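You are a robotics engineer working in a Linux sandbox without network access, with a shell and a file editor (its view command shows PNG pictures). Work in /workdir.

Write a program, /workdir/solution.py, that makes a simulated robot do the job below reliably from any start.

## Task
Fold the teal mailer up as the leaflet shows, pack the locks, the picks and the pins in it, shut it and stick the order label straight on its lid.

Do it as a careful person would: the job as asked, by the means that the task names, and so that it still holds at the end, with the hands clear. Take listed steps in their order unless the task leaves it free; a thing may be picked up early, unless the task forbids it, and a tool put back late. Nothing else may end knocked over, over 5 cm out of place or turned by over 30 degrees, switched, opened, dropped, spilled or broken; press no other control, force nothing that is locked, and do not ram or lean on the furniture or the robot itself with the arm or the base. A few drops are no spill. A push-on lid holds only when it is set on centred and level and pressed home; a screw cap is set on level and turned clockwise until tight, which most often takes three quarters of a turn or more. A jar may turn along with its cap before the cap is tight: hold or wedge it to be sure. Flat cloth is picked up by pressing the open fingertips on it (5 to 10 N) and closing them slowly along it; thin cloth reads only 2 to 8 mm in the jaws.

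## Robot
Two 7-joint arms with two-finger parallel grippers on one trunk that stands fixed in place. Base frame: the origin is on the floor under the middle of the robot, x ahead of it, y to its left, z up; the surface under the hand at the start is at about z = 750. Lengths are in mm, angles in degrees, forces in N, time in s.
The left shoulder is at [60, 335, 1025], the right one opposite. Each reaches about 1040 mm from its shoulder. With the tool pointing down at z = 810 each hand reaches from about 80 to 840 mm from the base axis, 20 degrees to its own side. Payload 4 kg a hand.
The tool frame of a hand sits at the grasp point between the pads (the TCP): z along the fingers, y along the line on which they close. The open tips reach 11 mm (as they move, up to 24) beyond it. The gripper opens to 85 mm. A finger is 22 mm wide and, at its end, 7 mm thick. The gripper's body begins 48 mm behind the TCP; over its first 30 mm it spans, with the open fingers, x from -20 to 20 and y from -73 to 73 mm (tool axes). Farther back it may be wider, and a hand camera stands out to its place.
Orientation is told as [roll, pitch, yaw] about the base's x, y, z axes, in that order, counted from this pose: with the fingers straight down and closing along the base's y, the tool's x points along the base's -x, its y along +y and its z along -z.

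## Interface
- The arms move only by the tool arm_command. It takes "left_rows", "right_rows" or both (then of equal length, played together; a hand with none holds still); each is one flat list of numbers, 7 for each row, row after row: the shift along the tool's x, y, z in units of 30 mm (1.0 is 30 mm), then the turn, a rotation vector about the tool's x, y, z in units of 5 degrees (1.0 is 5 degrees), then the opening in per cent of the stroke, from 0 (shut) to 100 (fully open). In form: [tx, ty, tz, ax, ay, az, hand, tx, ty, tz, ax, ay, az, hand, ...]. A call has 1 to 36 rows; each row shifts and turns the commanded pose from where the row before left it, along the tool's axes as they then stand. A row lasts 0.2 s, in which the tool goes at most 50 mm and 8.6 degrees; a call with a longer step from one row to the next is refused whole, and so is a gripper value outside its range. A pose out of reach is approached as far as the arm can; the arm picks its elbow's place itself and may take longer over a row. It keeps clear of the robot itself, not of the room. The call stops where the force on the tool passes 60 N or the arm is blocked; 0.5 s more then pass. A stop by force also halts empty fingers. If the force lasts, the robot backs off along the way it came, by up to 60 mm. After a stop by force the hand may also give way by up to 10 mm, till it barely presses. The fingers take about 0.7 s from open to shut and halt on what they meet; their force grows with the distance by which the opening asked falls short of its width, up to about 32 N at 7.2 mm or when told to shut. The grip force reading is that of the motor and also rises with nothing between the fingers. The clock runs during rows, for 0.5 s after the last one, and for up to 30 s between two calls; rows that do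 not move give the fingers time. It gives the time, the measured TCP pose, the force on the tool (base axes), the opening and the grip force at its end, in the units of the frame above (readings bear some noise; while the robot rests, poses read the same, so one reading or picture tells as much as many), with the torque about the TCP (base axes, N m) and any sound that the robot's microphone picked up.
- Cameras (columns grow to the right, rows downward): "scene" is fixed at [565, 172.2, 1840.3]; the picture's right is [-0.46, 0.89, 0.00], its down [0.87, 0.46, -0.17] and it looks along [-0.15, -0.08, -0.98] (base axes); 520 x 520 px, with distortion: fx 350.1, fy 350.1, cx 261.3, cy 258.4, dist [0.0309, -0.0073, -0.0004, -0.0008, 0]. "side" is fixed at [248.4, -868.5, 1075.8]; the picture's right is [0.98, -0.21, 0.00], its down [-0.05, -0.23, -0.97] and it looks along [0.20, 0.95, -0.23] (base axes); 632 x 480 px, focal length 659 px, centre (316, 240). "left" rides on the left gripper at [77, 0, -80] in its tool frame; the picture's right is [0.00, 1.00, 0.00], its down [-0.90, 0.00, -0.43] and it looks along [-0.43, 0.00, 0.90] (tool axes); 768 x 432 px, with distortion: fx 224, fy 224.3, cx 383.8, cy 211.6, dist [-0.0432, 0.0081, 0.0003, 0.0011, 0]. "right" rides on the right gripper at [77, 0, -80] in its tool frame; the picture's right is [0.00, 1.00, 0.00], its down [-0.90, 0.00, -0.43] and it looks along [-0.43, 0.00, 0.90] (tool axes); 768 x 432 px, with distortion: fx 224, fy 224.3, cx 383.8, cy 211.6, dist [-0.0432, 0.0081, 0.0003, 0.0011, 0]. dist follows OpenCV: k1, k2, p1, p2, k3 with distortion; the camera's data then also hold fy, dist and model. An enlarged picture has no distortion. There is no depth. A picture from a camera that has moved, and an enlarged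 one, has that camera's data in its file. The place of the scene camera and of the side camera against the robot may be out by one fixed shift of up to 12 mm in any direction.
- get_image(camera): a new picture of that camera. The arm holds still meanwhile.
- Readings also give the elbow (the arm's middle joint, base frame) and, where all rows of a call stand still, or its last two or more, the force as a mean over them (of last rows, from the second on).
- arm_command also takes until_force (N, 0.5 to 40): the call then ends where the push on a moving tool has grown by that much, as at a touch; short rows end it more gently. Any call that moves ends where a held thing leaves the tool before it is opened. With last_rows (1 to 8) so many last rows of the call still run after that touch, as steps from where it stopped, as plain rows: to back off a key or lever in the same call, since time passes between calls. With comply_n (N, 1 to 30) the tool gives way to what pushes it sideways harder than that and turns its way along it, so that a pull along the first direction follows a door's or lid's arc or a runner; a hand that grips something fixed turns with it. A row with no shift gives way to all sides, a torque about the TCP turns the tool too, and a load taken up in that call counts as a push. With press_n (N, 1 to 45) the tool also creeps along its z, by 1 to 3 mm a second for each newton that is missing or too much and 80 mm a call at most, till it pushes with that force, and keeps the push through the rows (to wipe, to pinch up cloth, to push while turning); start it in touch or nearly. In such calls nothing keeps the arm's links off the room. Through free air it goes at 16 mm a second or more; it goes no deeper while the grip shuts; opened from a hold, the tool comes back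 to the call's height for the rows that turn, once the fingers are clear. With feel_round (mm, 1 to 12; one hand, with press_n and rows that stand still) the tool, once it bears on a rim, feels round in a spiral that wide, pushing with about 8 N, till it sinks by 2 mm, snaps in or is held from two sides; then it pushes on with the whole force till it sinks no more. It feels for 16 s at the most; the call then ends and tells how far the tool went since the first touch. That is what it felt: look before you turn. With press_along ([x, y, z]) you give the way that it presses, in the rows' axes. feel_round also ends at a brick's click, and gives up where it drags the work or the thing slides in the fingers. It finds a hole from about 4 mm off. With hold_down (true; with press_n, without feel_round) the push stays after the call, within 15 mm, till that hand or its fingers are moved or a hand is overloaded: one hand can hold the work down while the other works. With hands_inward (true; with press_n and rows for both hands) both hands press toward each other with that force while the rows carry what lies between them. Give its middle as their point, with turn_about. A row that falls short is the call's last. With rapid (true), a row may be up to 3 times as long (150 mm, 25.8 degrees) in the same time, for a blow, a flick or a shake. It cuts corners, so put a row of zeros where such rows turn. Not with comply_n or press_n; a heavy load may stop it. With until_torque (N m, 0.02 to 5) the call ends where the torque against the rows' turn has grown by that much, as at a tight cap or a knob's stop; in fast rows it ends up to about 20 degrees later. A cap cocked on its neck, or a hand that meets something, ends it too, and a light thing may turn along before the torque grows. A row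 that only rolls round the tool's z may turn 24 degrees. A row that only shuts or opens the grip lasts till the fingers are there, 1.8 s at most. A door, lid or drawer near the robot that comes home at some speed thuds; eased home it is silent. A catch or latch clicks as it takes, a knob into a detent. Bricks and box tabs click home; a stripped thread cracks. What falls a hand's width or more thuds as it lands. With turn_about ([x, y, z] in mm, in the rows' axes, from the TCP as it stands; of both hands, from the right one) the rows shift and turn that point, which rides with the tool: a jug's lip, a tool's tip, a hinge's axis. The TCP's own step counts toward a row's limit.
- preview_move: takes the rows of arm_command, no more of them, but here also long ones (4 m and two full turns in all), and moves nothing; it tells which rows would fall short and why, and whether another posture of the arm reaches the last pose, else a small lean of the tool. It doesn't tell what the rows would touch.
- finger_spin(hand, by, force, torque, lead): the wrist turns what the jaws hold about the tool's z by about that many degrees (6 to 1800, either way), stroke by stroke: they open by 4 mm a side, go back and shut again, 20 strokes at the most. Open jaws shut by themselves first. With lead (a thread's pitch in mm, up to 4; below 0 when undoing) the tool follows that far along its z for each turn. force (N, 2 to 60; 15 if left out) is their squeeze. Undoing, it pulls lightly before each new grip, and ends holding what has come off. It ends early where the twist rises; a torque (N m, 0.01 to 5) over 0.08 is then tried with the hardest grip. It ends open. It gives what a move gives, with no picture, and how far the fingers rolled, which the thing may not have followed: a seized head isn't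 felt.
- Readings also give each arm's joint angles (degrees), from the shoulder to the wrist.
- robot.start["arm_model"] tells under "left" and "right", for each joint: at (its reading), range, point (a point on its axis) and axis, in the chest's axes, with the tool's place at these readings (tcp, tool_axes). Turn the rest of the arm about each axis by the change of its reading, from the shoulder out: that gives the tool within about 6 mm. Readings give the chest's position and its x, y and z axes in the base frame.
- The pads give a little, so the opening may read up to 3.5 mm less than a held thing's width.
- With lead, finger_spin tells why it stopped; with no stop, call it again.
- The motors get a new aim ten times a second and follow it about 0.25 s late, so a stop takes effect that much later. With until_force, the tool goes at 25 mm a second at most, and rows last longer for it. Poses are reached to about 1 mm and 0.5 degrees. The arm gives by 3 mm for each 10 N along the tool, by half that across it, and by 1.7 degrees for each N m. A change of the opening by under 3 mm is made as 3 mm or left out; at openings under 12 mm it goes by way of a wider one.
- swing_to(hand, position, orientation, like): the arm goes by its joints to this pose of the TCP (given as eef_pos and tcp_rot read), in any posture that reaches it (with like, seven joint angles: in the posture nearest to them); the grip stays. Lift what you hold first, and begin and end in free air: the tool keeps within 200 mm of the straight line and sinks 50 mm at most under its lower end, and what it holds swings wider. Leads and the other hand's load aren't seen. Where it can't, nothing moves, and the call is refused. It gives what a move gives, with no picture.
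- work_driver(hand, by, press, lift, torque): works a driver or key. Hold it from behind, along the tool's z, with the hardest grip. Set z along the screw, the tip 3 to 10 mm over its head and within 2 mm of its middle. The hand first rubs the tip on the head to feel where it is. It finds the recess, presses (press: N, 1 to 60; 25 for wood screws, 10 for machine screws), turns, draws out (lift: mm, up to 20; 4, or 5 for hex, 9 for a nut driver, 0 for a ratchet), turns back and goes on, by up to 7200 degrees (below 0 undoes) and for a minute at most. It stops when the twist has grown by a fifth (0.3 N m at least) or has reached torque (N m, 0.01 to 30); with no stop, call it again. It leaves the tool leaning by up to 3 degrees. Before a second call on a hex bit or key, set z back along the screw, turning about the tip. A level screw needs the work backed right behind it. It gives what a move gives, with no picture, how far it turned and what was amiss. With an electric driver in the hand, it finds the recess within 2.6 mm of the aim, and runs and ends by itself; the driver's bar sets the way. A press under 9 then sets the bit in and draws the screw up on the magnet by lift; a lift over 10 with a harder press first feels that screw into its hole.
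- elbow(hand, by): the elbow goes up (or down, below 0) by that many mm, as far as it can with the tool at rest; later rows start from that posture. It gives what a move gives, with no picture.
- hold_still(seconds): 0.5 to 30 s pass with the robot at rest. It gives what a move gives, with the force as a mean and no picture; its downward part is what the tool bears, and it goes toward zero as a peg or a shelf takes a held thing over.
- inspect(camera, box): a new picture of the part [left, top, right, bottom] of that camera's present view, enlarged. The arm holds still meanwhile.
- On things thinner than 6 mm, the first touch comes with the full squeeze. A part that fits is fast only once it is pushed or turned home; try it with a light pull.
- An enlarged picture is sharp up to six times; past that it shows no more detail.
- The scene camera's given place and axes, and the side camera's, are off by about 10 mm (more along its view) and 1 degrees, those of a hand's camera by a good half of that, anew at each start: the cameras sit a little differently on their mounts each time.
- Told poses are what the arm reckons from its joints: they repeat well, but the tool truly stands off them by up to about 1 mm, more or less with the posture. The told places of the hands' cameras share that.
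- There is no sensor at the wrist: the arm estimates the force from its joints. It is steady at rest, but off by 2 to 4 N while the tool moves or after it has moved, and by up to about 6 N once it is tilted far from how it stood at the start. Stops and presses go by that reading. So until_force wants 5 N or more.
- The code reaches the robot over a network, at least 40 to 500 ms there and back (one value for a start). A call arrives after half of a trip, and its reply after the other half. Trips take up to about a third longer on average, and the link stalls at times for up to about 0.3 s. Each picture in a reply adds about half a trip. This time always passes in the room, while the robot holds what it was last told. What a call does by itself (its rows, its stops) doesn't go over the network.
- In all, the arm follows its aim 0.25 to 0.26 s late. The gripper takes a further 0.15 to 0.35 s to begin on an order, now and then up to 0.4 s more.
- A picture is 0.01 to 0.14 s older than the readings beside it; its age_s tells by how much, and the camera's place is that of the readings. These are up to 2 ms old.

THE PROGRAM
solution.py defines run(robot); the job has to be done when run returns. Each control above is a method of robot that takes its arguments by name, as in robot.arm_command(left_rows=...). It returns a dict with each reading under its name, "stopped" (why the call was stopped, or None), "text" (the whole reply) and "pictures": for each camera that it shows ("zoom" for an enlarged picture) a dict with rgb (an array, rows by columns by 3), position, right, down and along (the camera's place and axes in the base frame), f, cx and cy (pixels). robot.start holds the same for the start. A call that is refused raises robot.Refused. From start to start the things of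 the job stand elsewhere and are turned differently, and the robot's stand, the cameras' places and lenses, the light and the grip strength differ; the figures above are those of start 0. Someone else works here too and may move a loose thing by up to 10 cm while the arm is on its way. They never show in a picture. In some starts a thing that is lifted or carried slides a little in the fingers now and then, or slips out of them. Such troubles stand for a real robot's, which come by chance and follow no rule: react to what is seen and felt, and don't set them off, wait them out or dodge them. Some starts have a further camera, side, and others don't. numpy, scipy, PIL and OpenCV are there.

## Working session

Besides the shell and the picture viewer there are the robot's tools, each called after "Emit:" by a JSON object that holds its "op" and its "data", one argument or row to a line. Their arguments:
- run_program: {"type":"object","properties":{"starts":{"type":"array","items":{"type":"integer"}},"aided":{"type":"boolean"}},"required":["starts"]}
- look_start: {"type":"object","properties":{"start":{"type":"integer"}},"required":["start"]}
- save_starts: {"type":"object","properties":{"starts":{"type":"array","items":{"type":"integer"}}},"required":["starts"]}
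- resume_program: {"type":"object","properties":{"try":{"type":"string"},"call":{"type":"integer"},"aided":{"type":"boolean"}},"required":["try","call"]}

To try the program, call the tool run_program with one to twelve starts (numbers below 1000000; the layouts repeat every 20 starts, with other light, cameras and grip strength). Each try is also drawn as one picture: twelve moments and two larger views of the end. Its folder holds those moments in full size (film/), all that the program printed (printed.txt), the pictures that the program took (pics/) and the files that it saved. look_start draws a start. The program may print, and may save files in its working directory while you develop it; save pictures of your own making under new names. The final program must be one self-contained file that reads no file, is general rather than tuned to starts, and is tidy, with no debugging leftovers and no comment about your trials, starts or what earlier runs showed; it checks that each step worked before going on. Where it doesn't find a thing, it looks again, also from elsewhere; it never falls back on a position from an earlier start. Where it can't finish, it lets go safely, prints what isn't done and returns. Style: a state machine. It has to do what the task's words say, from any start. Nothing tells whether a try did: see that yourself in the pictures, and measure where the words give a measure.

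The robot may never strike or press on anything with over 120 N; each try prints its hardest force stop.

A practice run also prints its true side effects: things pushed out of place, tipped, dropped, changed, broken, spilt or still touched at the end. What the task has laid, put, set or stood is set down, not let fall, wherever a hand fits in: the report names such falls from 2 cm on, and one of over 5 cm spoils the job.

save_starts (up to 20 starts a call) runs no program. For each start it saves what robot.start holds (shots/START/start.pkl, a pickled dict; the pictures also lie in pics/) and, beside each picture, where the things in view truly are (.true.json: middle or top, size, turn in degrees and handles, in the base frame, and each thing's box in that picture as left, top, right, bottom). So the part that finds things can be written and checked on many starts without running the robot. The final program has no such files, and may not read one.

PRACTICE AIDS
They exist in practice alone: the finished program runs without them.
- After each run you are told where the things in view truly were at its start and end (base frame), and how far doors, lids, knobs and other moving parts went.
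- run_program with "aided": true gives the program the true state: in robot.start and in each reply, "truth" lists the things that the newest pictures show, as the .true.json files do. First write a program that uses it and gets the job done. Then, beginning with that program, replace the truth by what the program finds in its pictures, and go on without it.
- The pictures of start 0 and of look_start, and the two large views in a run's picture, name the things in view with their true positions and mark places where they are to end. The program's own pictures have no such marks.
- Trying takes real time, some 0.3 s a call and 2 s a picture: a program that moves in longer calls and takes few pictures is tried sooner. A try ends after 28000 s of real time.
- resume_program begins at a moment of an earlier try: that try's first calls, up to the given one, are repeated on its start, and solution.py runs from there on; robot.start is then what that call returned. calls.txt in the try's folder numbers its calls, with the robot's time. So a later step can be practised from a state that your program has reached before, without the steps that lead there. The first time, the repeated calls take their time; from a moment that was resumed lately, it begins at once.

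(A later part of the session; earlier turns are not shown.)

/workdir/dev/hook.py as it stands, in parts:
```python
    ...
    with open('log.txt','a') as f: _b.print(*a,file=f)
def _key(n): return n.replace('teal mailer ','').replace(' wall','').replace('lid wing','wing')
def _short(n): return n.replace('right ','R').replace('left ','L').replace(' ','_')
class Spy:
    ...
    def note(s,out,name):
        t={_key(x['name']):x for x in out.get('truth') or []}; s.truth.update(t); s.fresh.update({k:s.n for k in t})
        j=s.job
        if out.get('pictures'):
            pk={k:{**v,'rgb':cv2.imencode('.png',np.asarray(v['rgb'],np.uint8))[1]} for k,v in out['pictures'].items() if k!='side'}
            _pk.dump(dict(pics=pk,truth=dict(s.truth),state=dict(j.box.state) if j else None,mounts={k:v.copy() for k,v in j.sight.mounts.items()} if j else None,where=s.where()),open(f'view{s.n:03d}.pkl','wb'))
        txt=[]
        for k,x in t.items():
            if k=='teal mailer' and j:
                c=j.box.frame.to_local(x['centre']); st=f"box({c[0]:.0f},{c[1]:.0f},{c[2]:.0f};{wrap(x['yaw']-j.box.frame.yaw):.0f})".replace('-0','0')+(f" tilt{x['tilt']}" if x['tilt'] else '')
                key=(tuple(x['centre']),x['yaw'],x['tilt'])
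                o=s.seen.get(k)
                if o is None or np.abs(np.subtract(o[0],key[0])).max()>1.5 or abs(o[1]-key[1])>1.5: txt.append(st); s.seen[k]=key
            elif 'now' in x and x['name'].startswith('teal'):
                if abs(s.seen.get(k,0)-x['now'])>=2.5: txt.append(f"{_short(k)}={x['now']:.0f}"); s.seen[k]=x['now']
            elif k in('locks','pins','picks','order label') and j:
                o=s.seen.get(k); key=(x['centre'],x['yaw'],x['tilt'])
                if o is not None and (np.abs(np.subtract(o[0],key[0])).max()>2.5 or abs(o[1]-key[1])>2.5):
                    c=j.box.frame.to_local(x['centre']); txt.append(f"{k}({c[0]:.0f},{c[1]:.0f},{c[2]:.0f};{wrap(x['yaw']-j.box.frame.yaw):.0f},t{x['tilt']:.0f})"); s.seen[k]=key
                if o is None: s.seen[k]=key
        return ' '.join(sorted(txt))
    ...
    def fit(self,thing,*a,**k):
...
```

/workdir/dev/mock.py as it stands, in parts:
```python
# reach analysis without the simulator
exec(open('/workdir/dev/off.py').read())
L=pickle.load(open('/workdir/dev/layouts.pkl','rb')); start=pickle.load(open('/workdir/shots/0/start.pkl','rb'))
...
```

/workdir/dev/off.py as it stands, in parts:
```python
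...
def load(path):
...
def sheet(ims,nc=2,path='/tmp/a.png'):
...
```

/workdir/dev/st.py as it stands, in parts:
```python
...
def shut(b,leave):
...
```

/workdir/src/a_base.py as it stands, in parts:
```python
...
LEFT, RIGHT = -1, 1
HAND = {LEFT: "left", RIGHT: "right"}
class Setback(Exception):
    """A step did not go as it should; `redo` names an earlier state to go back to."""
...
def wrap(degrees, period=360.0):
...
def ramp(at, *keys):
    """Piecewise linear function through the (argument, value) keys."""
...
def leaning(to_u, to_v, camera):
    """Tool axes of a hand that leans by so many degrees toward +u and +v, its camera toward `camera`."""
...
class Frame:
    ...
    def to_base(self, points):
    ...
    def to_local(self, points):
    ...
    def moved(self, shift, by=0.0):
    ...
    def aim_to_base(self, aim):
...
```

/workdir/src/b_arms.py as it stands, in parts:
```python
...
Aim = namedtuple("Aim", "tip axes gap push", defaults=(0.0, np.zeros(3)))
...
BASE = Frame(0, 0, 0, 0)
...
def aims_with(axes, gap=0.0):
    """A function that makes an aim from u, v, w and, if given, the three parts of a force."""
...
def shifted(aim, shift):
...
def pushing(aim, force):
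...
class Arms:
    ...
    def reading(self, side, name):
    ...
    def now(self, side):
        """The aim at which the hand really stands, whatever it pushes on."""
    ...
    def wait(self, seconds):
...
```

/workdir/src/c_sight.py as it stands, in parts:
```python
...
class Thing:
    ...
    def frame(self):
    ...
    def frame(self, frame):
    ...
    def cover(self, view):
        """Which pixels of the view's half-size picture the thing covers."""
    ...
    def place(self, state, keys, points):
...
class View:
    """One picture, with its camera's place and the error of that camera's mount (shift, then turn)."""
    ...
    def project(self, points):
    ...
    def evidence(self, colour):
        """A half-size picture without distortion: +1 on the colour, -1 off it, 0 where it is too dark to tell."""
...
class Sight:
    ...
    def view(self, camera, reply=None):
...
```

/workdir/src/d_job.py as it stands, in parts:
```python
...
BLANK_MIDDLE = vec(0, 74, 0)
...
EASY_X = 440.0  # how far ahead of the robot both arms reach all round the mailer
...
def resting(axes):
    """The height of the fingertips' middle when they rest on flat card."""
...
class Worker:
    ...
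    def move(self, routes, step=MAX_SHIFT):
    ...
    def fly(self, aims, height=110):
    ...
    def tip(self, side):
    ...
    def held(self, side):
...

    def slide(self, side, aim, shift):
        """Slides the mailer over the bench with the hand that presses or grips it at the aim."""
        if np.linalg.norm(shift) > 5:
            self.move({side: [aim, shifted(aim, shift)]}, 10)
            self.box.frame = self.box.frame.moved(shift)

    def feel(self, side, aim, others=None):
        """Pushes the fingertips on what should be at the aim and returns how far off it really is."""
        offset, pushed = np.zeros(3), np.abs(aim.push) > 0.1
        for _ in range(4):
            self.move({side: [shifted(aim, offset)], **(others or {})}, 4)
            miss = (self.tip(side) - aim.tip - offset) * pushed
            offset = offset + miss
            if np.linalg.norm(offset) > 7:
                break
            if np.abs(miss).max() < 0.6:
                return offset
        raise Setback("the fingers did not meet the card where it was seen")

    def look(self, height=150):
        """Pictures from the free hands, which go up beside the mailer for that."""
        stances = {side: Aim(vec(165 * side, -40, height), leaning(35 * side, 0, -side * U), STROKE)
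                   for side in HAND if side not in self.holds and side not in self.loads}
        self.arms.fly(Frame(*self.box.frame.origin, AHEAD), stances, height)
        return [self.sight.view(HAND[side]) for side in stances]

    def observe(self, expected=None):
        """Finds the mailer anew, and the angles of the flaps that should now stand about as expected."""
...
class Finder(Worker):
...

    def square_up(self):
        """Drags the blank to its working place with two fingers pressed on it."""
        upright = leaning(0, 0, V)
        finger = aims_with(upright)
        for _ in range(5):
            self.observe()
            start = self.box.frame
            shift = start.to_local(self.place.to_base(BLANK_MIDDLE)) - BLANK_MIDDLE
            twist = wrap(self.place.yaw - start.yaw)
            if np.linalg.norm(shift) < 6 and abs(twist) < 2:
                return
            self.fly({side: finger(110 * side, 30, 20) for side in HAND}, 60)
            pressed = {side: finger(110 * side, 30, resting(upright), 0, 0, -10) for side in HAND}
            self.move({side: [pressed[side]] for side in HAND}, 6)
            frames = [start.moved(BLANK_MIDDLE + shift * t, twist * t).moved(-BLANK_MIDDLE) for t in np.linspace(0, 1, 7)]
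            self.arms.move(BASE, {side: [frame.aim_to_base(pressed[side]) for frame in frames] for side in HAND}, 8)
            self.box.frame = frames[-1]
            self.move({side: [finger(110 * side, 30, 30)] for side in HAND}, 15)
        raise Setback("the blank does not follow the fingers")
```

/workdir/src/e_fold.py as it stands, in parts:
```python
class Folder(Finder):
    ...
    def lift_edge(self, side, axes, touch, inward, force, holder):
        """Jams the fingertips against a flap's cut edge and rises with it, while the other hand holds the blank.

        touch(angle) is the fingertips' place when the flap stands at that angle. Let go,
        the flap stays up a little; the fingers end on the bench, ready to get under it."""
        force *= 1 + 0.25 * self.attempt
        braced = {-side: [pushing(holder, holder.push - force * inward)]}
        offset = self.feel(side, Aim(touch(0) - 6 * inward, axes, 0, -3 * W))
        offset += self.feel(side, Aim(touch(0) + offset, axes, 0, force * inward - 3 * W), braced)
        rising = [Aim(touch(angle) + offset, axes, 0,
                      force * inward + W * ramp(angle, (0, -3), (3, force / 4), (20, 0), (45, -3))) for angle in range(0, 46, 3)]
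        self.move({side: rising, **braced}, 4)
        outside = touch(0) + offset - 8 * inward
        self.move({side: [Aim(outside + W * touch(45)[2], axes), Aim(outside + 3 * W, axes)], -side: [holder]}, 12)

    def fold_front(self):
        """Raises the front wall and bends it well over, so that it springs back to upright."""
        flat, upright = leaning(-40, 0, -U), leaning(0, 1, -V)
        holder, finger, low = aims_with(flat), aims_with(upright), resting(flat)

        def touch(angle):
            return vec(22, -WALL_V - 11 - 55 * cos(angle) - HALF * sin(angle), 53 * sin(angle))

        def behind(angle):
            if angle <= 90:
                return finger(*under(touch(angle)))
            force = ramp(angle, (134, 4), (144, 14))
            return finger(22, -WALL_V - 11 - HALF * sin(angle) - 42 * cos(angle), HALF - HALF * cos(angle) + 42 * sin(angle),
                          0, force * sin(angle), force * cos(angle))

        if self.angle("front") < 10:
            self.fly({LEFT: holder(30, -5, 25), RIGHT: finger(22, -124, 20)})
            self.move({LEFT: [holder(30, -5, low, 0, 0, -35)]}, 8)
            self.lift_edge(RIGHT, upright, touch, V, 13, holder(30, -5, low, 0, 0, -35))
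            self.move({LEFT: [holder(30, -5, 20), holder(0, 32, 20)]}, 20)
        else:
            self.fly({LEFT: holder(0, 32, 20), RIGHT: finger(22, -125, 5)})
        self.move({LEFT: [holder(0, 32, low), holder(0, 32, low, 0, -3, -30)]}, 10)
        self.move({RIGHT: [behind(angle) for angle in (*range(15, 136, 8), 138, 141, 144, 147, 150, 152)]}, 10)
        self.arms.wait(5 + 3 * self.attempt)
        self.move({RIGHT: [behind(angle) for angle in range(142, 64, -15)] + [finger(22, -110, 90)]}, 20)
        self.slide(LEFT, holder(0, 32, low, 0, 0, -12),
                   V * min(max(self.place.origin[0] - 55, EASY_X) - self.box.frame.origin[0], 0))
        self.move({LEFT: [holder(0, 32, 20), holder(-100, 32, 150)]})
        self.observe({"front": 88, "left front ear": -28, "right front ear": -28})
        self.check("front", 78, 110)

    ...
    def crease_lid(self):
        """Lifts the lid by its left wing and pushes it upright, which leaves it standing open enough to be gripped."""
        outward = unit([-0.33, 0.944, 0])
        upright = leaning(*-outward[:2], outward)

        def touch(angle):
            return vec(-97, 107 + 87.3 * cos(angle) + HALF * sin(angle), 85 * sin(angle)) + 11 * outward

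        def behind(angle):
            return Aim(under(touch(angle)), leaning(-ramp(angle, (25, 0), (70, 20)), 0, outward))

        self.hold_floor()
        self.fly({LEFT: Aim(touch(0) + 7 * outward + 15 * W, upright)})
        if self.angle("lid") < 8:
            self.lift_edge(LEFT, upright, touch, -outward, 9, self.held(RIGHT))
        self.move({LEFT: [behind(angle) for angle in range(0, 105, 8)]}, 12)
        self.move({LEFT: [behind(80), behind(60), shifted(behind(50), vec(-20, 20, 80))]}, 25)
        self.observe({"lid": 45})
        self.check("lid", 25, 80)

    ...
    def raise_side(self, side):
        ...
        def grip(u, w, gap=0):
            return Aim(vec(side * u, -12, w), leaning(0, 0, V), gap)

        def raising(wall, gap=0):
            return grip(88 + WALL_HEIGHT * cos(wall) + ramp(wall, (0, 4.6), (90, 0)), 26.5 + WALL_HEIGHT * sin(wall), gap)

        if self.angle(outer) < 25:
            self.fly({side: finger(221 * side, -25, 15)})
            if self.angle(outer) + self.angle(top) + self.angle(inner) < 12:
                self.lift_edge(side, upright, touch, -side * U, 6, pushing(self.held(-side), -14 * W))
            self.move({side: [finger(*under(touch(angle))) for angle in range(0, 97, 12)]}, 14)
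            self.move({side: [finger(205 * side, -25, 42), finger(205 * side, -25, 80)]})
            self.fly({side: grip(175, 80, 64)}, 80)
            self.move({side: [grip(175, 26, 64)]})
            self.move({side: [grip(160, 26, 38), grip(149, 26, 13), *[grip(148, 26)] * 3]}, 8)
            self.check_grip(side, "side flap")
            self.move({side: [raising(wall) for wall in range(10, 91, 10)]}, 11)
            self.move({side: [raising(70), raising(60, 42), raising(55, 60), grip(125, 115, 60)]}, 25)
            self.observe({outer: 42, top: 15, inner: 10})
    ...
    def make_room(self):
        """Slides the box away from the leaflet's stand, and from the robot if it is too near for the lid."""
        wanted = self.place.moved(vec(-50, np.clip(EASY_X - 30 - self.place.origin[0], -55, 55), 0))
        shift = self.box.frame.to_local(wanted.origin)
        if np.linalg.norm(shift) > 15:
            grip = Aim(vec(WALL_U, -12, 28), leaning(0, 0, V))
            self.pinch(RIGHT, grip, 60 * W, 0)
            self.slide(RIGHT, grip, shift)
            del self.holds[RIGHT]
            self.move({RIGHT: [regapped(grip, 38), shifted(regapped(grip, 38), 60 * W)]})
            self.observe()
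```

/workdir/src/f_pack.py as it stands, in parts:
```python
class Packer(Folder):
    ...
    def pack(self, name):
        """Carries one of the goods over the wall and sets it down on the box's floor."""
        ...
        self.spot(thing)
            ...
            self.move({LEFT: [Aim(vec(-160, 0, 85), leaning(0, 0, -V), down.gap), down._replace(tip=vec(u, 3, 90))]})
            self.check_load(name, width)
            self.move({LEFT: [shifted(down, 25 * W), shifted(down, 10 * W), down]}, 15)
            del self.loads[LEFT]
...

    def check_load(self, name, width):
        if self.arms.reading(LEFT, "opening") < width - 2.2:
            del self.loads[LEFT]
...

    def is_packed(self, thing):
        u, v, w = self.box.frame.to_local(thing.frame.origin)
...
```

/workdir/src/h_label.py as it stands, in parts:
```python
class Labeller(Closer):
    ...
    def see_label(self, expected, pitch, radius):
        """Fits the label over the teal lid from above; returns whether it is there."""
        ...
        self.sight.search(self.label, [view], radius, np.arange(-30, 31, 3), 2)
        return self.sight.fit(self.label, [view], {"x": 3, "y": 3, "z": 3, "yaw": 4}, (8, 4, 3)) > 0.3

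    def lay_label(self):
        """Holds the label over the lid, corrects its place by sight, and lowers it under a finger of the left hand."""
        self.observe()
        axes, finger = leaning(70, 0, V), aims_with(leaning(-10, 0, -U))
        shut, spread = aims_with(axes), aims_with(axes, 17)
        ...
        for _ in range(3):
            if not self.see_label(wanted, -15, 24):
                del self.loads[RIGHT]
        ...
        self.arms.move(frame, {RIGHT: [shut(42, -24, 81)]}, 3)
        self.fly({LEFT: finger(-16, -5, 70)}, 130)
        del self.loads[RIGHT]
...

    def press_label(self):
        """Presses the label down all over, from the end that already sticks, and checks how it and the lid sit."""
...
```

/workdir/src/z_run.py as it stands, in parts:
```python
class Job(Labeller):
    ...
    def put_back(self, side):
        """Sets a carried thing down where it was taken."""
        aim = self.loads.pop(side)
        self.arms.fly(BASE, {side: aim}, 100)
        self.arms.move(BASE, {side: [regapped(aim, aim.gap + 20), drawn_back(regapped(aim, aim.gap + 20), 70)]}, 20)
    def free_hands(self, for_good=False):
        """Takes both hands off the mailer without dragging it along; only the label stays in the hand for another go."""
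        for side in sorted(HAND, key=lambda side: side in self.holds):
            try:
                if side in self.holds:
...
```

View /tmp/a.png

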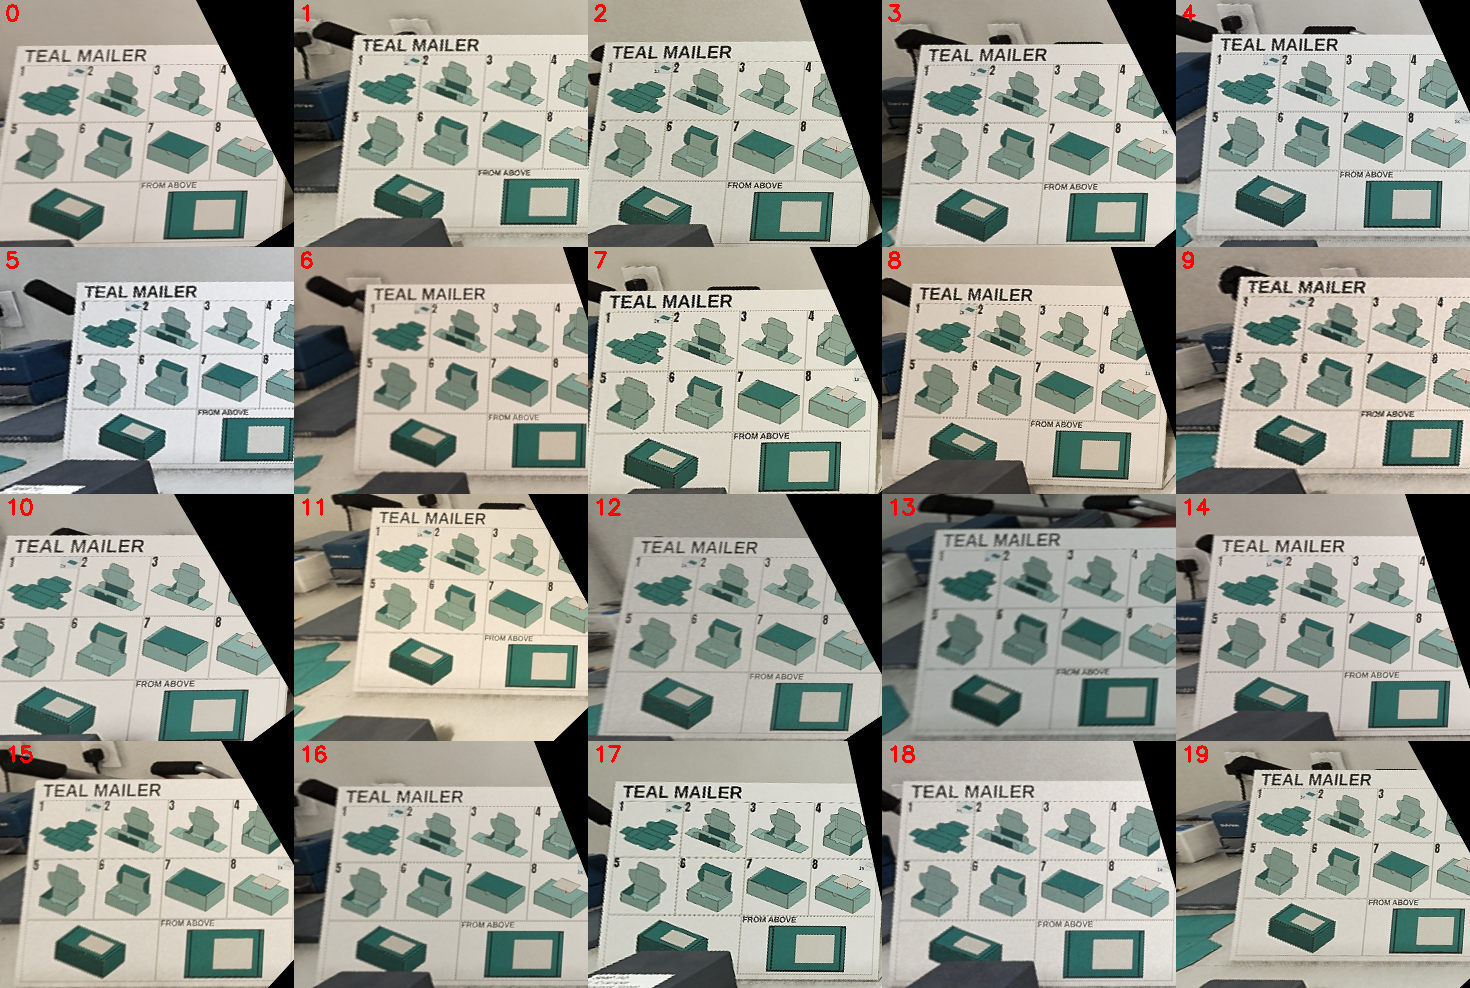

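```bash
cd /workdir; for s in 2 9 15 16; do echo "--- $s"; awk '/== fold the front/{p=1} /== crease the lid/{p=0} p' runs/061_start$s/log.txt | cut -c1-170 | head -42; done
```

```text
--- 2
== fold the front wall #38 t=88 try 0 real=147
#39 fold_front l[30 -5 24] r[24 -125 19] | 
#40 fold_front l[27 -7 9] F(-6 -0 35) | 
#41 feel r[23 -125 -1] | 
#42 feel r[23 -125 -1] F(-1 -1 7) | 
#43 feel l[28 -7 9] F(-5 11 34) r[21 -118 -1] F(-1 -11 6) | 
#44 lift_edge l[28 -7 9] F(-6 11 35) r[20 -97 36] | 
#45 lift_edge l[28 -7 9] F(-5 -1 35) r[22 -127 2] | 
#46 fold_front l[-0 31 19] | 
#47 fold_front l[-1 32 9] F(-0 3 29) | 
#48 fold_front r[22 -25 17] | 
#50 fold_front r[22 -112 90] | 
#51 fold_front l[-101 31 150] | 
#52 observe l[-164 -46 150] r[166 -36 150] | 
  SEEN mailer 0.87 0.5s err(0.4,0.8;-0.3) front=26/0? Lfront_ear=-14/0 Rfront_ear=-11/0
SETBACK the front flap stands at 26 degrees
#55 free_hands l[-163 -45 150] | 
#56 free_hands r[166 -36 150] | 
#57 observe l[-163 -45 150] r[166 -36 150] | 
  SEEN mailer 0.89 1.2s err(0.5,0.5;-0.3) front=27/0? Lfront_ear=-11/0 Rfront_ear=-11/0
== fold the front wall #59 t=143 try 1 real=255
#60 fold_front l[-1 32 19] r[23 -126 4] | 
#61 fold_front l[-1 32 9] F(-0 2 30) | 
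#62 fold_front r[23 -24 17] | 
#64 fold_front r[23 -112 89] | 
#65 fold_front l[-101 32 150] | box(0,-1,2;0)
#66 observe l[-164 -45 150] r[166 -36 150] | 
  SEEN mailer 0.91 0.5s err(0.7,0.5;-0.3) front=26/0? Lfront_ear=-11/0 Rfront_ear=-11/0
SETBACK the front flap stands at 26 degrees
#69 free_hands l[-163 -44 150] | 
#70 free_hands r[168 -35 150] | 
#71 observe l[-163 -45 150] r[166 -36 149] | 
  SEEN mailer 0.81 1.2s err(0.8,0.6;-0.3) front=26/0? Lfront_ear=-11/0 Lback_ear=-20/0 Louter=-5/0 Ltop=8/0 Rfront_ear=-11/0 Rback_ear=-20/0
== fold the front wall #73 t=188 try 2 real=330
#74 fold_front l[-1 32 19] r[23 -126 4] | 
#75 fold_front l[-0 32 9] F(-1 3 28) | 
#76 fold_front r[24 -24 17] | 
#78 fold_front r[22 -111 89] | 
#79 fold_front l[-101 32 150] | box(0,-1,2;0)
#80 observe l[-164 -45 150] r[167 -36 150] | 
  SEEN mailer 0.81 0.7s err(0.8,-0.6;-0.3) front=26/0? Lfront_ear=-11/0 Lback_ear=-16/0 Louter=-5/0 Ltop=7/0 Rfront_ear=-12/0 Rback_ear=-16/0
SETBACK the front flap stands at 26 degrees
--- 9
== fold the front wall #31 t=58 try 0 real=92
#32 fold_front l[29 -4 24] r[21 -124 20] | 
#33 fold_front l[28 -6 9] F(-1 -0 35) | 
#34 feel r[22 -124 -1] | 
#35 feel r[22 -124 -3] | 
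#36 feel r[22 -124 -4] | 
#37 feel r[23 -124 -6] | 
SETBACK the fingers did not meet the card where it was seen
#38 free_hands l[-18 -6 62] | 
#39 free_hands r[22 -122 64] | 
#40 observe l[-165 -43 149] r[166 -37 150] | 
  SEEN mailer 0.90 1.0s err(0.6,0.3;-0.1) Linner=-4/-0 Rtop=-4/0
== fold the front wall #42 t=80 try 1 real=126
#43 fold_front l[29 -5 24] r[22 -124 20] | 
#44 fold_front l[28 -6 9] F(-1 1 35) | 
#45 feel r[23 -124 -2] | 
#46 feel r[22 -125 -4] | 
#47 feel r[22 -124 -5] | 
#48 feel r[23 -124 -6] | 
SETBACK the fingers did not meet the card where it was seen
#49 free_hands l[-19 -7 62] | 
#50 free_hands r[23 -122 63] | 
#51 observe l[-165 -43 149] r[165 -37 150] | 
  SEEN mailer 0.91 1.2s err(-0.0,0.6;-0.1) Linner=-6/-0
== fold the front wall #53 t=105 try 2 real=164
#54 fold_front l[29 -6 24] r[22 -124 20] | 
#55 fold_front l[28 -7 9] F(-2 -3 36) | 
#56 feel r[23 -124 -1] | 
#57 feel r[23 -124 -3] | 
#58 feel r[23 -125 -5] | 
#59 feel r[23 -124 -6] | 
SETBACK the fingers did not meet the card where it was seen
#60 free_hands l[-19 -8 61] | 
#61 free_hands r[23 -124 64] | 
#62 observe l[-165 -43 149] r[166 -37 150] | 
  SEEN mailer 0.90 1.2s err(0.6,-0.4;-0.1) Ltop=-5/0 Linner=-5/-0 Rinner=-5/-0
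== fold the front wall #64 t=130 try 3 real=205
#65 fold_front l[29 -5 24] r[23 -124 21] | 
#66 fold_front l[28 -6 9] F(-2 -0 37) | 
#67 feel r[23 -125 -1] | 
#68 feel r[23 -124 -3] | 
#69 feel r[23 -124 -4] | 
--- 15
== fold the front wall #38 t=80 try 0 real=132
#39 fold_front l[29 -5 25] r[23 -125 20] | 
#40 fold_front l[27 -7 9] F(-5 -4 30) | 
#41 feel r[23 -125 -0] F(0 -2 5) | 
#42 feel l[27 -7 9] F(-6 8 32) r[24 -117 -0] F(-1 -12 5) | 
#43 feel l[27 -7 9] F(-5 9 32) r[24 -117 -0] F(-1 -14 4) | 
#44 lift_edge l[27 -7 9] F(-6 8 32) r[24 -93 38] | 
#45 lift_edge l[27 -7 9] F(-6 -4 32) r[24 -126 3] | 
#46 fold_front l[-0 32 20] | 
#47 fold_front l[-1 32 9] F(-1 2 24) | 
#48 fold_front r[26 -25 15] | 
#50 fold_front r[23 -111 90] | 
#51 slide l[-2 -19 9] F(-3 3 8) | box(3,-40,1;2)
#52 fold_front l[-101 32 150] | 
#53 observe l[-167 -38 150] r[166 -41 150] | 
  SEEN mailer 0.85 0.5s err(-0.0,0.8;0.3) front=19/0? Lfront_ear=-17/0 Rfront_ear=-10/0
SETBACK the front flap stands at 19 degrees
#56 free_hands l[-170 -45 150] | 
#57 free_hands r[163 -57 150] | 
#58 observe l[-167 -35 150] r[165 -45 150] | 
  SEEN mailer 0.93 1.1s err(-0.8,0.3;0.2) front=5/0? Ltop=12/0 Linner=-5/-0 Rfront_ear=-21/0
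== fold the front wall #60 t=132 try 1 real=234
#61 fold_front l[29 -5 25] r[23 -125 20] | 
#62 fold_front l[27 -8 9] F(-5 -5 34) | 
#63 feel r[24 -126 -2] | 
#64 feel r[24 -124 -4] | 
#65 feel r[24 -125 -6] | 
#66 feel r[24 -124 -7] | 
SETBACK the fingers did not meet the card where it was seen
#67 free_hands l[-20 -6 62] | 
#68 free_hands r[26 -122 62] | 
#69 observe l[-168 -34 150] r[165 -45 150] | 
  SEEN mailer 0.92 1.1s err(-0.3,0.5;0.2) front=5/0? Ltop=14/0 Linner=-8/-0 Rfront_ear=-23/0
== fold the front wall #71 t=158 try 2 real=273
#72 fold_front l[29 -5 24] r[24 -124 19] | 
#73 fold_front l[26 -8 9] F(-3 -4 33) | 
#74 feel r[24 -125 -3] | 
#75 feel r[24 -125 -4] | 
#76 feel r[25 -125 -7] | 
#77 feel r[24 -124 -9] | 
SETBACK the fingers did not meet the card where it was seen
#78 free_hands l[-21 -7 62] | box(-1,1,2;0)
--- 16
== fold the front wall #31 t=66 try 0 real=106
#32 fold_front l[29 -5 25] r[23 -125 20] | 
#33 fold_front l[26 -6 9] F(-5 -1 39) | 
#34 feel r[22 -125 -1] | 
#35 feel l[26 -6 9] F(-6 11 38) r[21 -118 -0] F(0 -14 6) | 
#36 lift_edge l[27 -7 9] F(-6 10 39) r[20 -96 38] | 
#37 lift_edge l[27 -6 9] F(-5 -2 37) r[22 -127 3] | 
#38 fold_front l[-1 32 20] | 
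#39 fold_front l[0 31 10] F(-0 3 30) | 
#40 fold_front r[23 -24 16] | 
#42 fold_front r[22 -110 90] | 
#43 fold_front l[-100 32 150] | 
#44 observe l[-166 -38 150] r[164 -42 150] | 
  SEEN mailer 0.63 0.5s err(-0.5,-1.2;1.1) front=30/0? Lfront_ear=-7/0 Rfront_ear=-13/0
SETBACK the front flap stands at 30 degrees
#47 free_hands l[-165 -37 150] | 
#48 free_hands r[165 -41 150] | 
#49 observe l[-166 -38 150] r[164 -42 150] | 
  SEEN mailer 0.70 1.2s err(-0.4,-1.6;1.1) front=5/0?
== fold the front wall #51 t=119 try 1 real=203
#52 fold_front l[30 -5 26] r[22 -125 20] | 
#53 fold_front l[27 -7 9] F(-6 -2 36) | 
#54 feel r[21 -125 -0] F(-1 -1 5) | 
#55 feel l[27 -7 9] F(-8 11 38) r[21 -118 -0] F(2 -19 8) | 
#56 lift_edge l[27 -7 9] F(-8 11 37) r[21 -102 39] F(3 -16 10) | front=46
#57 lift_edge l[27 -7 9] F(-6 -2 37) r[21 -127 3] | front=19
#58 fold_front l[-1 32 20] | 
#59 fold_front l[-0 32 10] F(-1 3 31) | 
#60 fold_front r[21 -29 24] F(0 -13 16) | Lfront_ear=-29 Rfront_ear=-29 front=148
#61 fold_front wait | Lfront_ear=-57 Rfront_ear=-57 front=154
#62 fold_front r[22 -110 91] | Lfront_ear=-31 Rfront_ear=-31 front=91
#63 fold_front l[-100 32 150] | box(-1,-2,2;1)
#64 observe l[-166 -37 150] r[163 -42 150] | 
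  SEEN mailer 0.68 0.5s err(-0.5,-0.9;1.0)
```

```bash
cd /workdir; python3 - <<'E'
import pickle,glob,json,numpy as np,cv2
exec(open('/workdir/dev/off.py').read())
ims=[]
for s in range(20):
    st=pickle.load(open(f'shots/{s}/start.pkl','rb'))
    lab=[];m=[]
    for f in glob.glob(f'shots/{s}/pics/*.true.json'):
        L=json.load(open(f)); L=L if isinstance(L,list) else L['things']; lab+=[x for x in L if x['name']=='order label']; m+=[x for x in L if x['name']=='teal mailer']
    c=lab[0]['centre']
    v=View(st['pictures']['scene'],np.zeros(6))
    y,x=np.meshgrid(np.arange(c[1]+560,c[1]-100,-2.2),np.arange(c[0]+100,40,-2.2)[:210])
    P=np.stack([x,y,750+0*x],-1)
    im=cv2.remap(v.rgb,v.project(P).astype(np.float32),None,cv2.INTER_LINEAR).astype(np.uint8)
    for d,col in((-118.5,(255,0,0)),(-153.5,(0,0,255))):
        r=int((100-d)/2.2); im[r,::4]=col
    cv2.putText(im,f'{s}: {c[0]:.0f},{c[1]:.0f} m{m[0]["centre"][0]-c[0]:.0f}',(5,16),0,.55,(255,0,0),2); ims.append(im)
sheet(ims,5)
E
```

```text
(no output)
```

View /tmp/a.png

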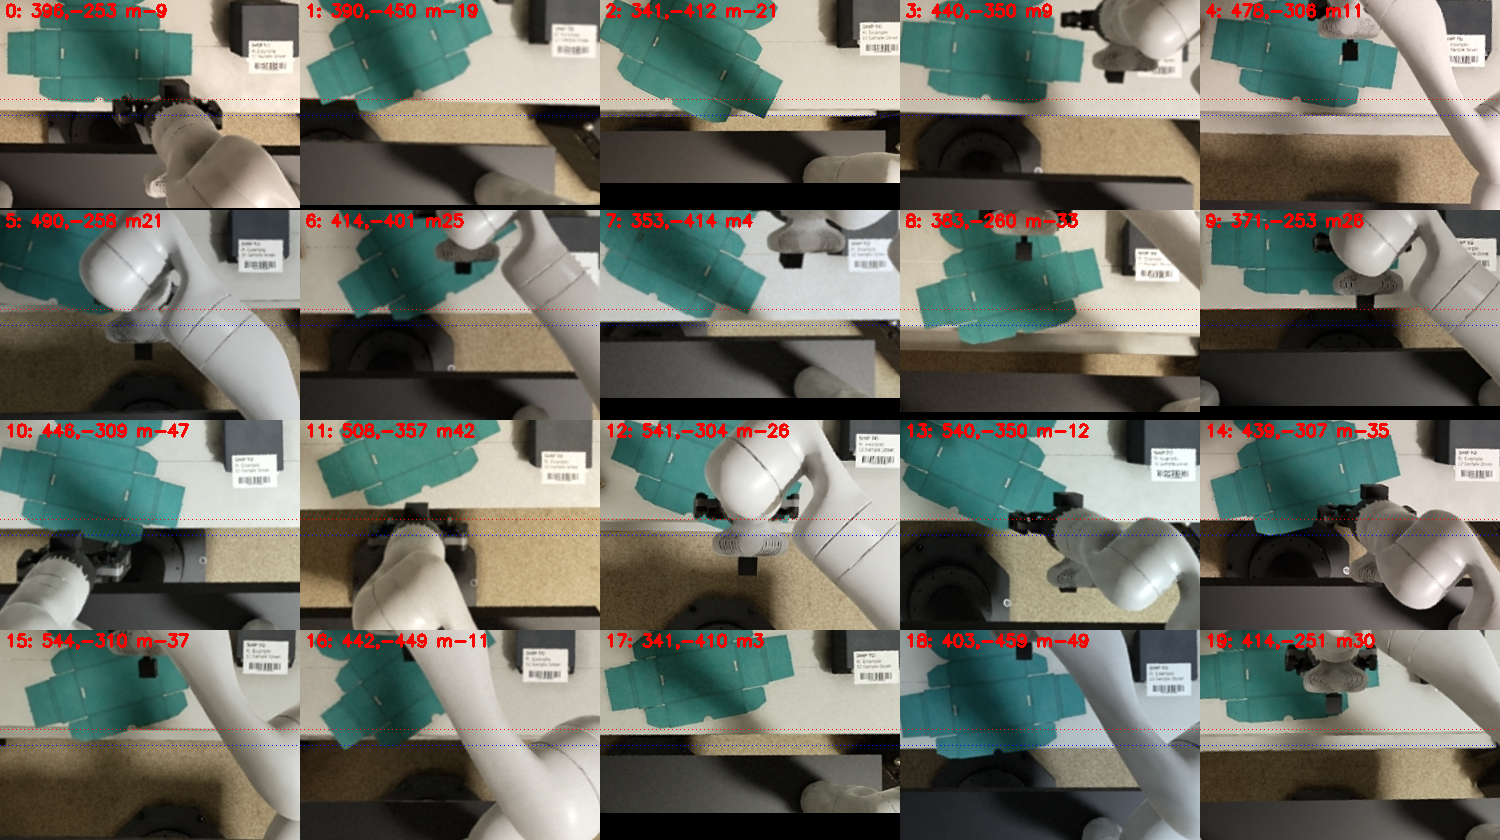

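```bash
cd /workdir; ls runs/055_start0 | head; tail -30 runs/055_start0/log.txt | cut -c1-200; grep -rn "order label" runs/055_start0/pics/*.true.json 2>/dev/null | tail -1 | cut -c1-300; tail -5 runs/069_start16/calls.txt | cut -c1-200
```

```text
calls.txt
film
film.png
log.txt
pics
printed.txt
solution.py
state.txt
#174  l[-99 1 74] F(2 0 3) | Linner=87 Llid_wing=89 Louter=90 Lwall_top=92 Rinner=91 Router=90 Rwall_top=88 back=91 front=89 lid=91
#175  r[40 -24 113] | 
#176    tuck_flap=88
   label [18.   0.6 93. ] -88.0 33 [817.0, 869.0] [90.0, 66.0, 0.0]
#177  r[41 -23 96] F(-1 -3 2) | 
   label [18.   1.6 80. ] -90.0 29 [807.0, 853.0] [90.0, 66.0, 0.0]
#179  r[41 -24 81] | 
   label [15.9  2.6 72. ] -91.0 21 [806.0, 838.0] [90.0, 66.0, 0.0]
#181  l[-16 -4 69] | tuck_flap=89
#182  r[46 -24 74] | 
   label [21.   1.7 64. ] -91.0 9 [805.0, 824.0] [90.0, 66.0, 0.0]
#184  l[-15 -6 57] F(1 -1 7) | lid=92 tuck_flap=88
   label [21.   1.7 65. ] -91.0 10 [804.0, 825.0] [90.0, 66.0, 0.0]
#186  r[59 -23 75] | 
   label [22.   1.8 63. ] -91.0 8 [805.0, 821.0] [90.0, 66.0, 0.0]
#188  r[79 -24 75] | 
   label [22.   1.8 59. ] -91.0 3 [805.0, 812.0] [90.0, 66.0, 0.0]
#190  r[129 -23 90] | 
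   label [22.   1.8 59. ] -91.0 3 [805.0, 812.0] [90.0, 66.0, 0.0]
#192  l[-14 -5 110] | 
   label [22.   1.8 57. ] -91.0 3 [804.0, 809.0] [90.0, 66.0, 0.0]
329 861.5 s arm_command
330 861.7 s get_image
331 864.1 s arm_command
332 864.4 s get_image
333 864.9 s get_image
```

```bash
cd /workdir; grep -rn -B4 -A14 "left the tool" runs/06*/log.txt | cut -c1-260 | head -50
```

```text
runs/064_start16/log.txt-4-#161 roll_side r[84 -12 61] F(-0 3 6) op24.2/0N | Rinner=38
runs/064_start16/log.txt-5-#162 roll_side r[80 -12 59] F(0 1 12) op24.6/7N | Rinner=51 Rtop=13
runs/064_start16/log.txt-6-#163 roll_side r[80 -11 53] F(2 3 18) op25.4/6N | 
runs/064_start16/log.txt-7-#164 roll_side r[80 -10 51] F(2 1 19) op24.2/23N | Rinner=63 Rtop=19
runs/064_start16/log.txt:8:#165 roll_side r[81 -10 51] F(1 -0 6) op24.2/23N | Rinner=43 Rtop=33 box(-3,-1,1;1) lid=-35 !stopped in row 2 (right hand): the held thing left the tool; the commanded pose is now the measured one
runs/064_start16/log.txt:9:SETBACK stopped in row 2 (right hand): the held thing left the tool; the commanded pose is now the measured one
runs/064_start16/log.txt-10-time 441.9 real=37
```

```bash
cd /workdir; grep -rn -B8 -A22 "SETBACK" runs/06[6-8]*/log.txt | cut -c19-240 | head -70
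```

```text
og.txt-39-#198 lock_side l[-82 -12 26] F(3 1 39) op16.8/34N | 
og.txt-40-#199 lock_side l[-84 -13 27] | Linner=71 Ltop=80
og.txt-41-#200 lock_side l[-84 -13 65] | Lfront_ear=86 Linner=51 Louter=50 Ltop=60 box(0,-4,1;0)
og.txt-42-#201 lock_side l[-85 -14 57] F(-1 -2 33) | Linner=59
og.txt-43-#202 lock_side l[-84 -12 89] | Linner=48 Ltop=56
og.txt-44-#203 let_go r[85 -15 87] | 
og.txt-45-#204 observe l[-163 -39 149] r[163 -41 149] swl=11 | 
og.txt-46-  SEEN mailer 0.52 1.0s err(0.2,-1.5;0.4) Ltop=88/56 Linner=89/48 Rfront_ear=83/89 Rback_ear=83/89? Rinner=93/86
og.txt:47:SETBACK the left wall did not lock
og.txt-48-time 541.9 real=262

og.txt-112-#267 double_wing l[-69 25 100] | Lwing=121
og.txt-113-#268 double_wing l[-118 49 112] | Lwing=61
og.txt-114-#269 double_wing l[-54 48 100] F(-5 1 0) | Lwing=155 locks(-49,3,11;89,t0)
og.txt-115-#270 crease_left_wing wait | pins(-5,5,11;88,t0)
og.txt-116-#271 crease_left_wing l[-213 72 140] op41.0/0N | Lwing=89
og.txt-117-#272 observe swl=7 swr=-5 elbow | 
og.txt-118-#273 observe l[-163 -44 148] | 
og.txt-119-  SEEN mailer 0.75 0.5s err(0.8,-3.8;-0.5) Lfront_ear=84/89? Lback_ear=84/89? Lwing=44/89 Linner=92/85? Rfront_ear=83/89 Rback_ear=84/89 Rinner=92/87
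og.txt:120:SETBACK the left wing flap stands at 44 degrees
og.txt-121-time 709.9 real=592

og.txt-1-== crease the tuck #247 t=636 try 0 real=358
og.txt-2-#248 observe l[-198 16 148] r[163 -39 150] swl=-9 | pins(-256,42,17;178,t0)
og.txt-3-  SEEN mailer 0.62 1.0s err(-0.8,-0.9;0.7) Rfront_ear=83/89 Rback_ear=84/89 Rinner=92/87
og.txt-4-#251 take_lid l[-333 91 168] swl=12 | 
og.txt-5-#252 take_lid l[-252 140 110] swl=-5 | 
og.txt:6:SETBACK the fingers do not hold the lid
og.txt-7-time 649.9 real=377
```

```bash
cd /workdir; python3 - <<'E'
import re
def sub(f,a,b):
    s=open(f).read(); assert s.count(a)==1,(f,a[:50],s.count(a)); open(f,'w').write(s.replace(a,b))
def between(f,a,b,new):
    s=open(f).read(); i=s.index(a); j=s.index(b,i) if b else len(s); open(f,'w').write(s[:i]+new+s[j:])
f='src/d_job.py'
between(f,'    def feel(self','    def look(self','''    def sound(self, side, aim):
        """Lowers the fingertips to a little under the bench's level and returns the height that they get to."""
        self.move({side: [shifted(aim, -6 * W)]}, 4)
        return self.tip(side)[2]

''')
between(f,'    def square_up(self',None,'''    def drag_to(self, goal):
        """Drags the blank to the goal with two fingers pressed on it."""
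        upright = leaning(0, 0, V)
        finger = aims_with(upright)
        for _ in range(5):
            self.observe()
            start = self.box.frame
            shift = start.to_local(goal.to_base(BLANK_MIDDLE)) - BLANK_MIDDLE
            twist = wrap(goal.yaw - start.yaw)
            if np.linalg.norm(shift) < 6 and abs(twist) < 2:
                return
            self.fly({side: finger(110 * side, 30, 20) for side in HAND}, 60)
            pressed = {side: finger(110 * side, 30, resting(upright), 0, 0, -10) for side in HAND}
            self.move({side: [pressed[side]] for side in HAND}, 6)
            frames = [start.moved(BLANK_MIDDLE + shift * t, twist * t).moved(-BLANK_MIDDLE) for t in np.linspace(0, 1, 7)]
            self.arms.move(BASE, {side: [frame.aim_to_base(pressed[side]) for frame in frames] for side in HAND}, 8)
            self.box.frame = frames[-1]
            self.move({side: [finger(110 * side, 30, 30)] for side in HAND}, 15)
        raise Setback("the blank does not follow the fingers")

    def square_up(self):
        """Brings the blank to its working place, where a fingertip before it has either bench or free air under it."""
        nearer = np.clip(self.place.origin[0] - EASY_X, 0, 55)
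        self.drag_to(self.place.moved(-nearer * V))
        if nearer < 40:
            finger = aims_with(leaning(0, 1, -V))
            self.fly({RIGHT: finger(22, -124, 20)})
            beyond_edge = self.sound(RIGHT, finger(22, -124, 0)) < -3.8
            self.move({RIGHT: [finger(22, -124, 20)]})
            if beyond_edge:
                self.drag_to(self.box.frame.moved(-20 * V))


''')
f='src/e_fold.py'
between(f,'        force *= 1 + 0.25','    def fold_front','''        force *= 1 + 0.15 * self.attempt
        braced = {-side: [pushing(holder, holder.push - force * inward)]}
        offset = W * self.sound(side, Aim(touch(0) - 6 * inward, axes))
        for _ in range(4):
            self.move({side: [Aim(touch(0) + offset, axes, 0, force * inward - 3 * W)], **braced}, 4)
            miss = (self.tip(side) - touch(0) - offset) @ inward
            offset += miss * inward
            if abs(miss) < 0.6 or offset @ inward > 7:
                break
        if offset @ inward < 7:  # otherwise the flap is up already
            self.move({side: [Aim(touch(angle) + offset, axes, 0,
                                  force * inward + W * ramp(angle, (0, -3), (3, force / 4), (20, 0), (45, -3)))
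                              for angle in range(0, 46, 3)], **braced}, 4)
        outside = touch(0) - 10 * inward
        self.move({side: [Aim(outside + W * max(self.tip(side)[2], 3), axes), Aim(outside + 3 * W, axes)], -side: [holder]}, 12)

''')
between(f,'        if self.angle("front") < 10:','        self.move({LEFT: [holder(0, 32, low), holder','''        self.fly({LEFT: holder(30, -5, 25), RIGHT: finger(22, -124, 20)})
        self.move({LEFT: [holder(30, -5, low, 0, 0, -38)]}, 8)
        self.lift_edge(RIGHT, upright, touch, V, 21, holder(30, -5, low, 0, 0, -38))
        self.move({LEFT: [holder(30, -5, 20), holder(0, 32, 20)]}, 20)
''')
between(f,'        self.slide(LEFT, holder(0, 32, low, 0, 0, -12)','        self.move({LEFT: [holder(0, 32, 20), holder(-100','')
sub(f,'''        if self.angle("lid") < 8:
            self.lift_edge(LEFT, upright, touch, -outward, 9, self.held(RIGHT))
''','''        self.lift_edge(LEFT, upright, touch, -outward, 13, self.held(RIGHT))
''')
sub(f,'''            if self.angle(outer) + self.angle(top) + self.angle(inner) < 12:
                self.lift_edge(side, upright, touch, -side * U, 6, pushing(self.held(-side), -14 * W))
''','''            self.lift_edge(side, upright, touch, -side * U, 8, pushing(self.held(-side), -14 * W))
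''')
f='src/d_job.py'
between(f,'    def slide(self','    def sound(self','')
f='src/e_fold.py'
sub(f,'''            self.slide(RIGHT, grip, shift)
''','''            self.move({RIGHT: [grip, shifted(grip, shift)]}, 10)
            self.box.frame = self.box.frame.moved(shift)
''')
f='src/h_label.py'
between(f,'        return self.sight.fit(self.label, [view]','    def lay_label','''        self.sight.fit(self.label, [view], {"x": 3, "y": 3, "z": 3, "yaw": 4}, (8, 4, 3))
        return view.evidence("teal")[self.label.cover(view)].mean() < -0.4

''')
sub(f,'axes, finger = leaning(70, 0, V), aims_with(leaning(-10, 0, -U))','axes, finger = leaning(70, 0, V), aims_with(leaning(0, 0, -U))')
sub(f,'self.see_label(wanted, -15, 24)','self.see_label(wanted, -25, 24)')
between(f,'        self.fly({LEFT: finger(-16, -5, 70)}, 130)','    def press_label','''        self.fly({LEFT: finger(-5, -10, 85)}, 130)
        self.arms.move(frame, {RIGHT: [*[spread(42, -24, 81)] * 3, spread(44, -24, 74)]}, 3)
        del self.loads[RIGHT]
        self.move({LEFT: [finger(-5, -10, 66), finger(-5, -10, self.LID_TOP - 1, 0, 0, -14)]}, 4)
        self.arms.move(frame, {RIGHT: [spread(80, -24, 74)]}, 3)
        self.arms.move(frame, {RIGHT: [spread(130, -24, 90), spread(170, -24, 140)]}, 10)
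        self.move({LEFT: [finger(-5, -10, 80)]})
        if not self.see_label(self.box.frame.moved(self.LABEL_ON_LID), 0, 20):
            self.arms.move(frame, {RIGHT: [shut(170, -24, 140)]})
            self.loads[RIGHT] = self.arms.now(RIGHT)
            raise Setback("the label did not stay on the lid")

''')
f='src/z_run.py'
sub(f,'''        aim = self.loads.pop(side)
        self.arms.fly''','''        aim = self.loads.pop(side)
        self.arms.fly''')
sub(f,'''        for side in sorted(HAND, key=lambda side: side in self.holds):
''','''        self.arms.wait(1)
        if not self.carries():
            self.loads.pop(LEFT, None)
        for side in sorted(HAND, key=lambda side: side in self.holds):
''')
f='src/f_pack.py'
between(f,'    def check_load(self','    def is_packed','''    def carries(self):
        return LEFT in self.loads and self.arms.reading(LEFT, "opening") > self.loads[LEFT].gap + 0.3

''')
sub(f,'''            self.check_load(name, width)
''','''            if not self.carries():
                raise Setback(f"the {name} slipped out of the fingers")
''')
E
python3 dev/mk2.py; python3 dev/mock.py 2>&1 | tail -15
```

```text
Traceback (most recent call last):
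  File "/workdir/dev/mock.py", line 24, in <module>
    job.look()
    ~~~~~~~~^^
  File "sol", line 707, in look
  File "sol", line 281, in fly
  File "sol", line 291, in raise_elbows
TypeError: 'float' object is not subscriptable
```

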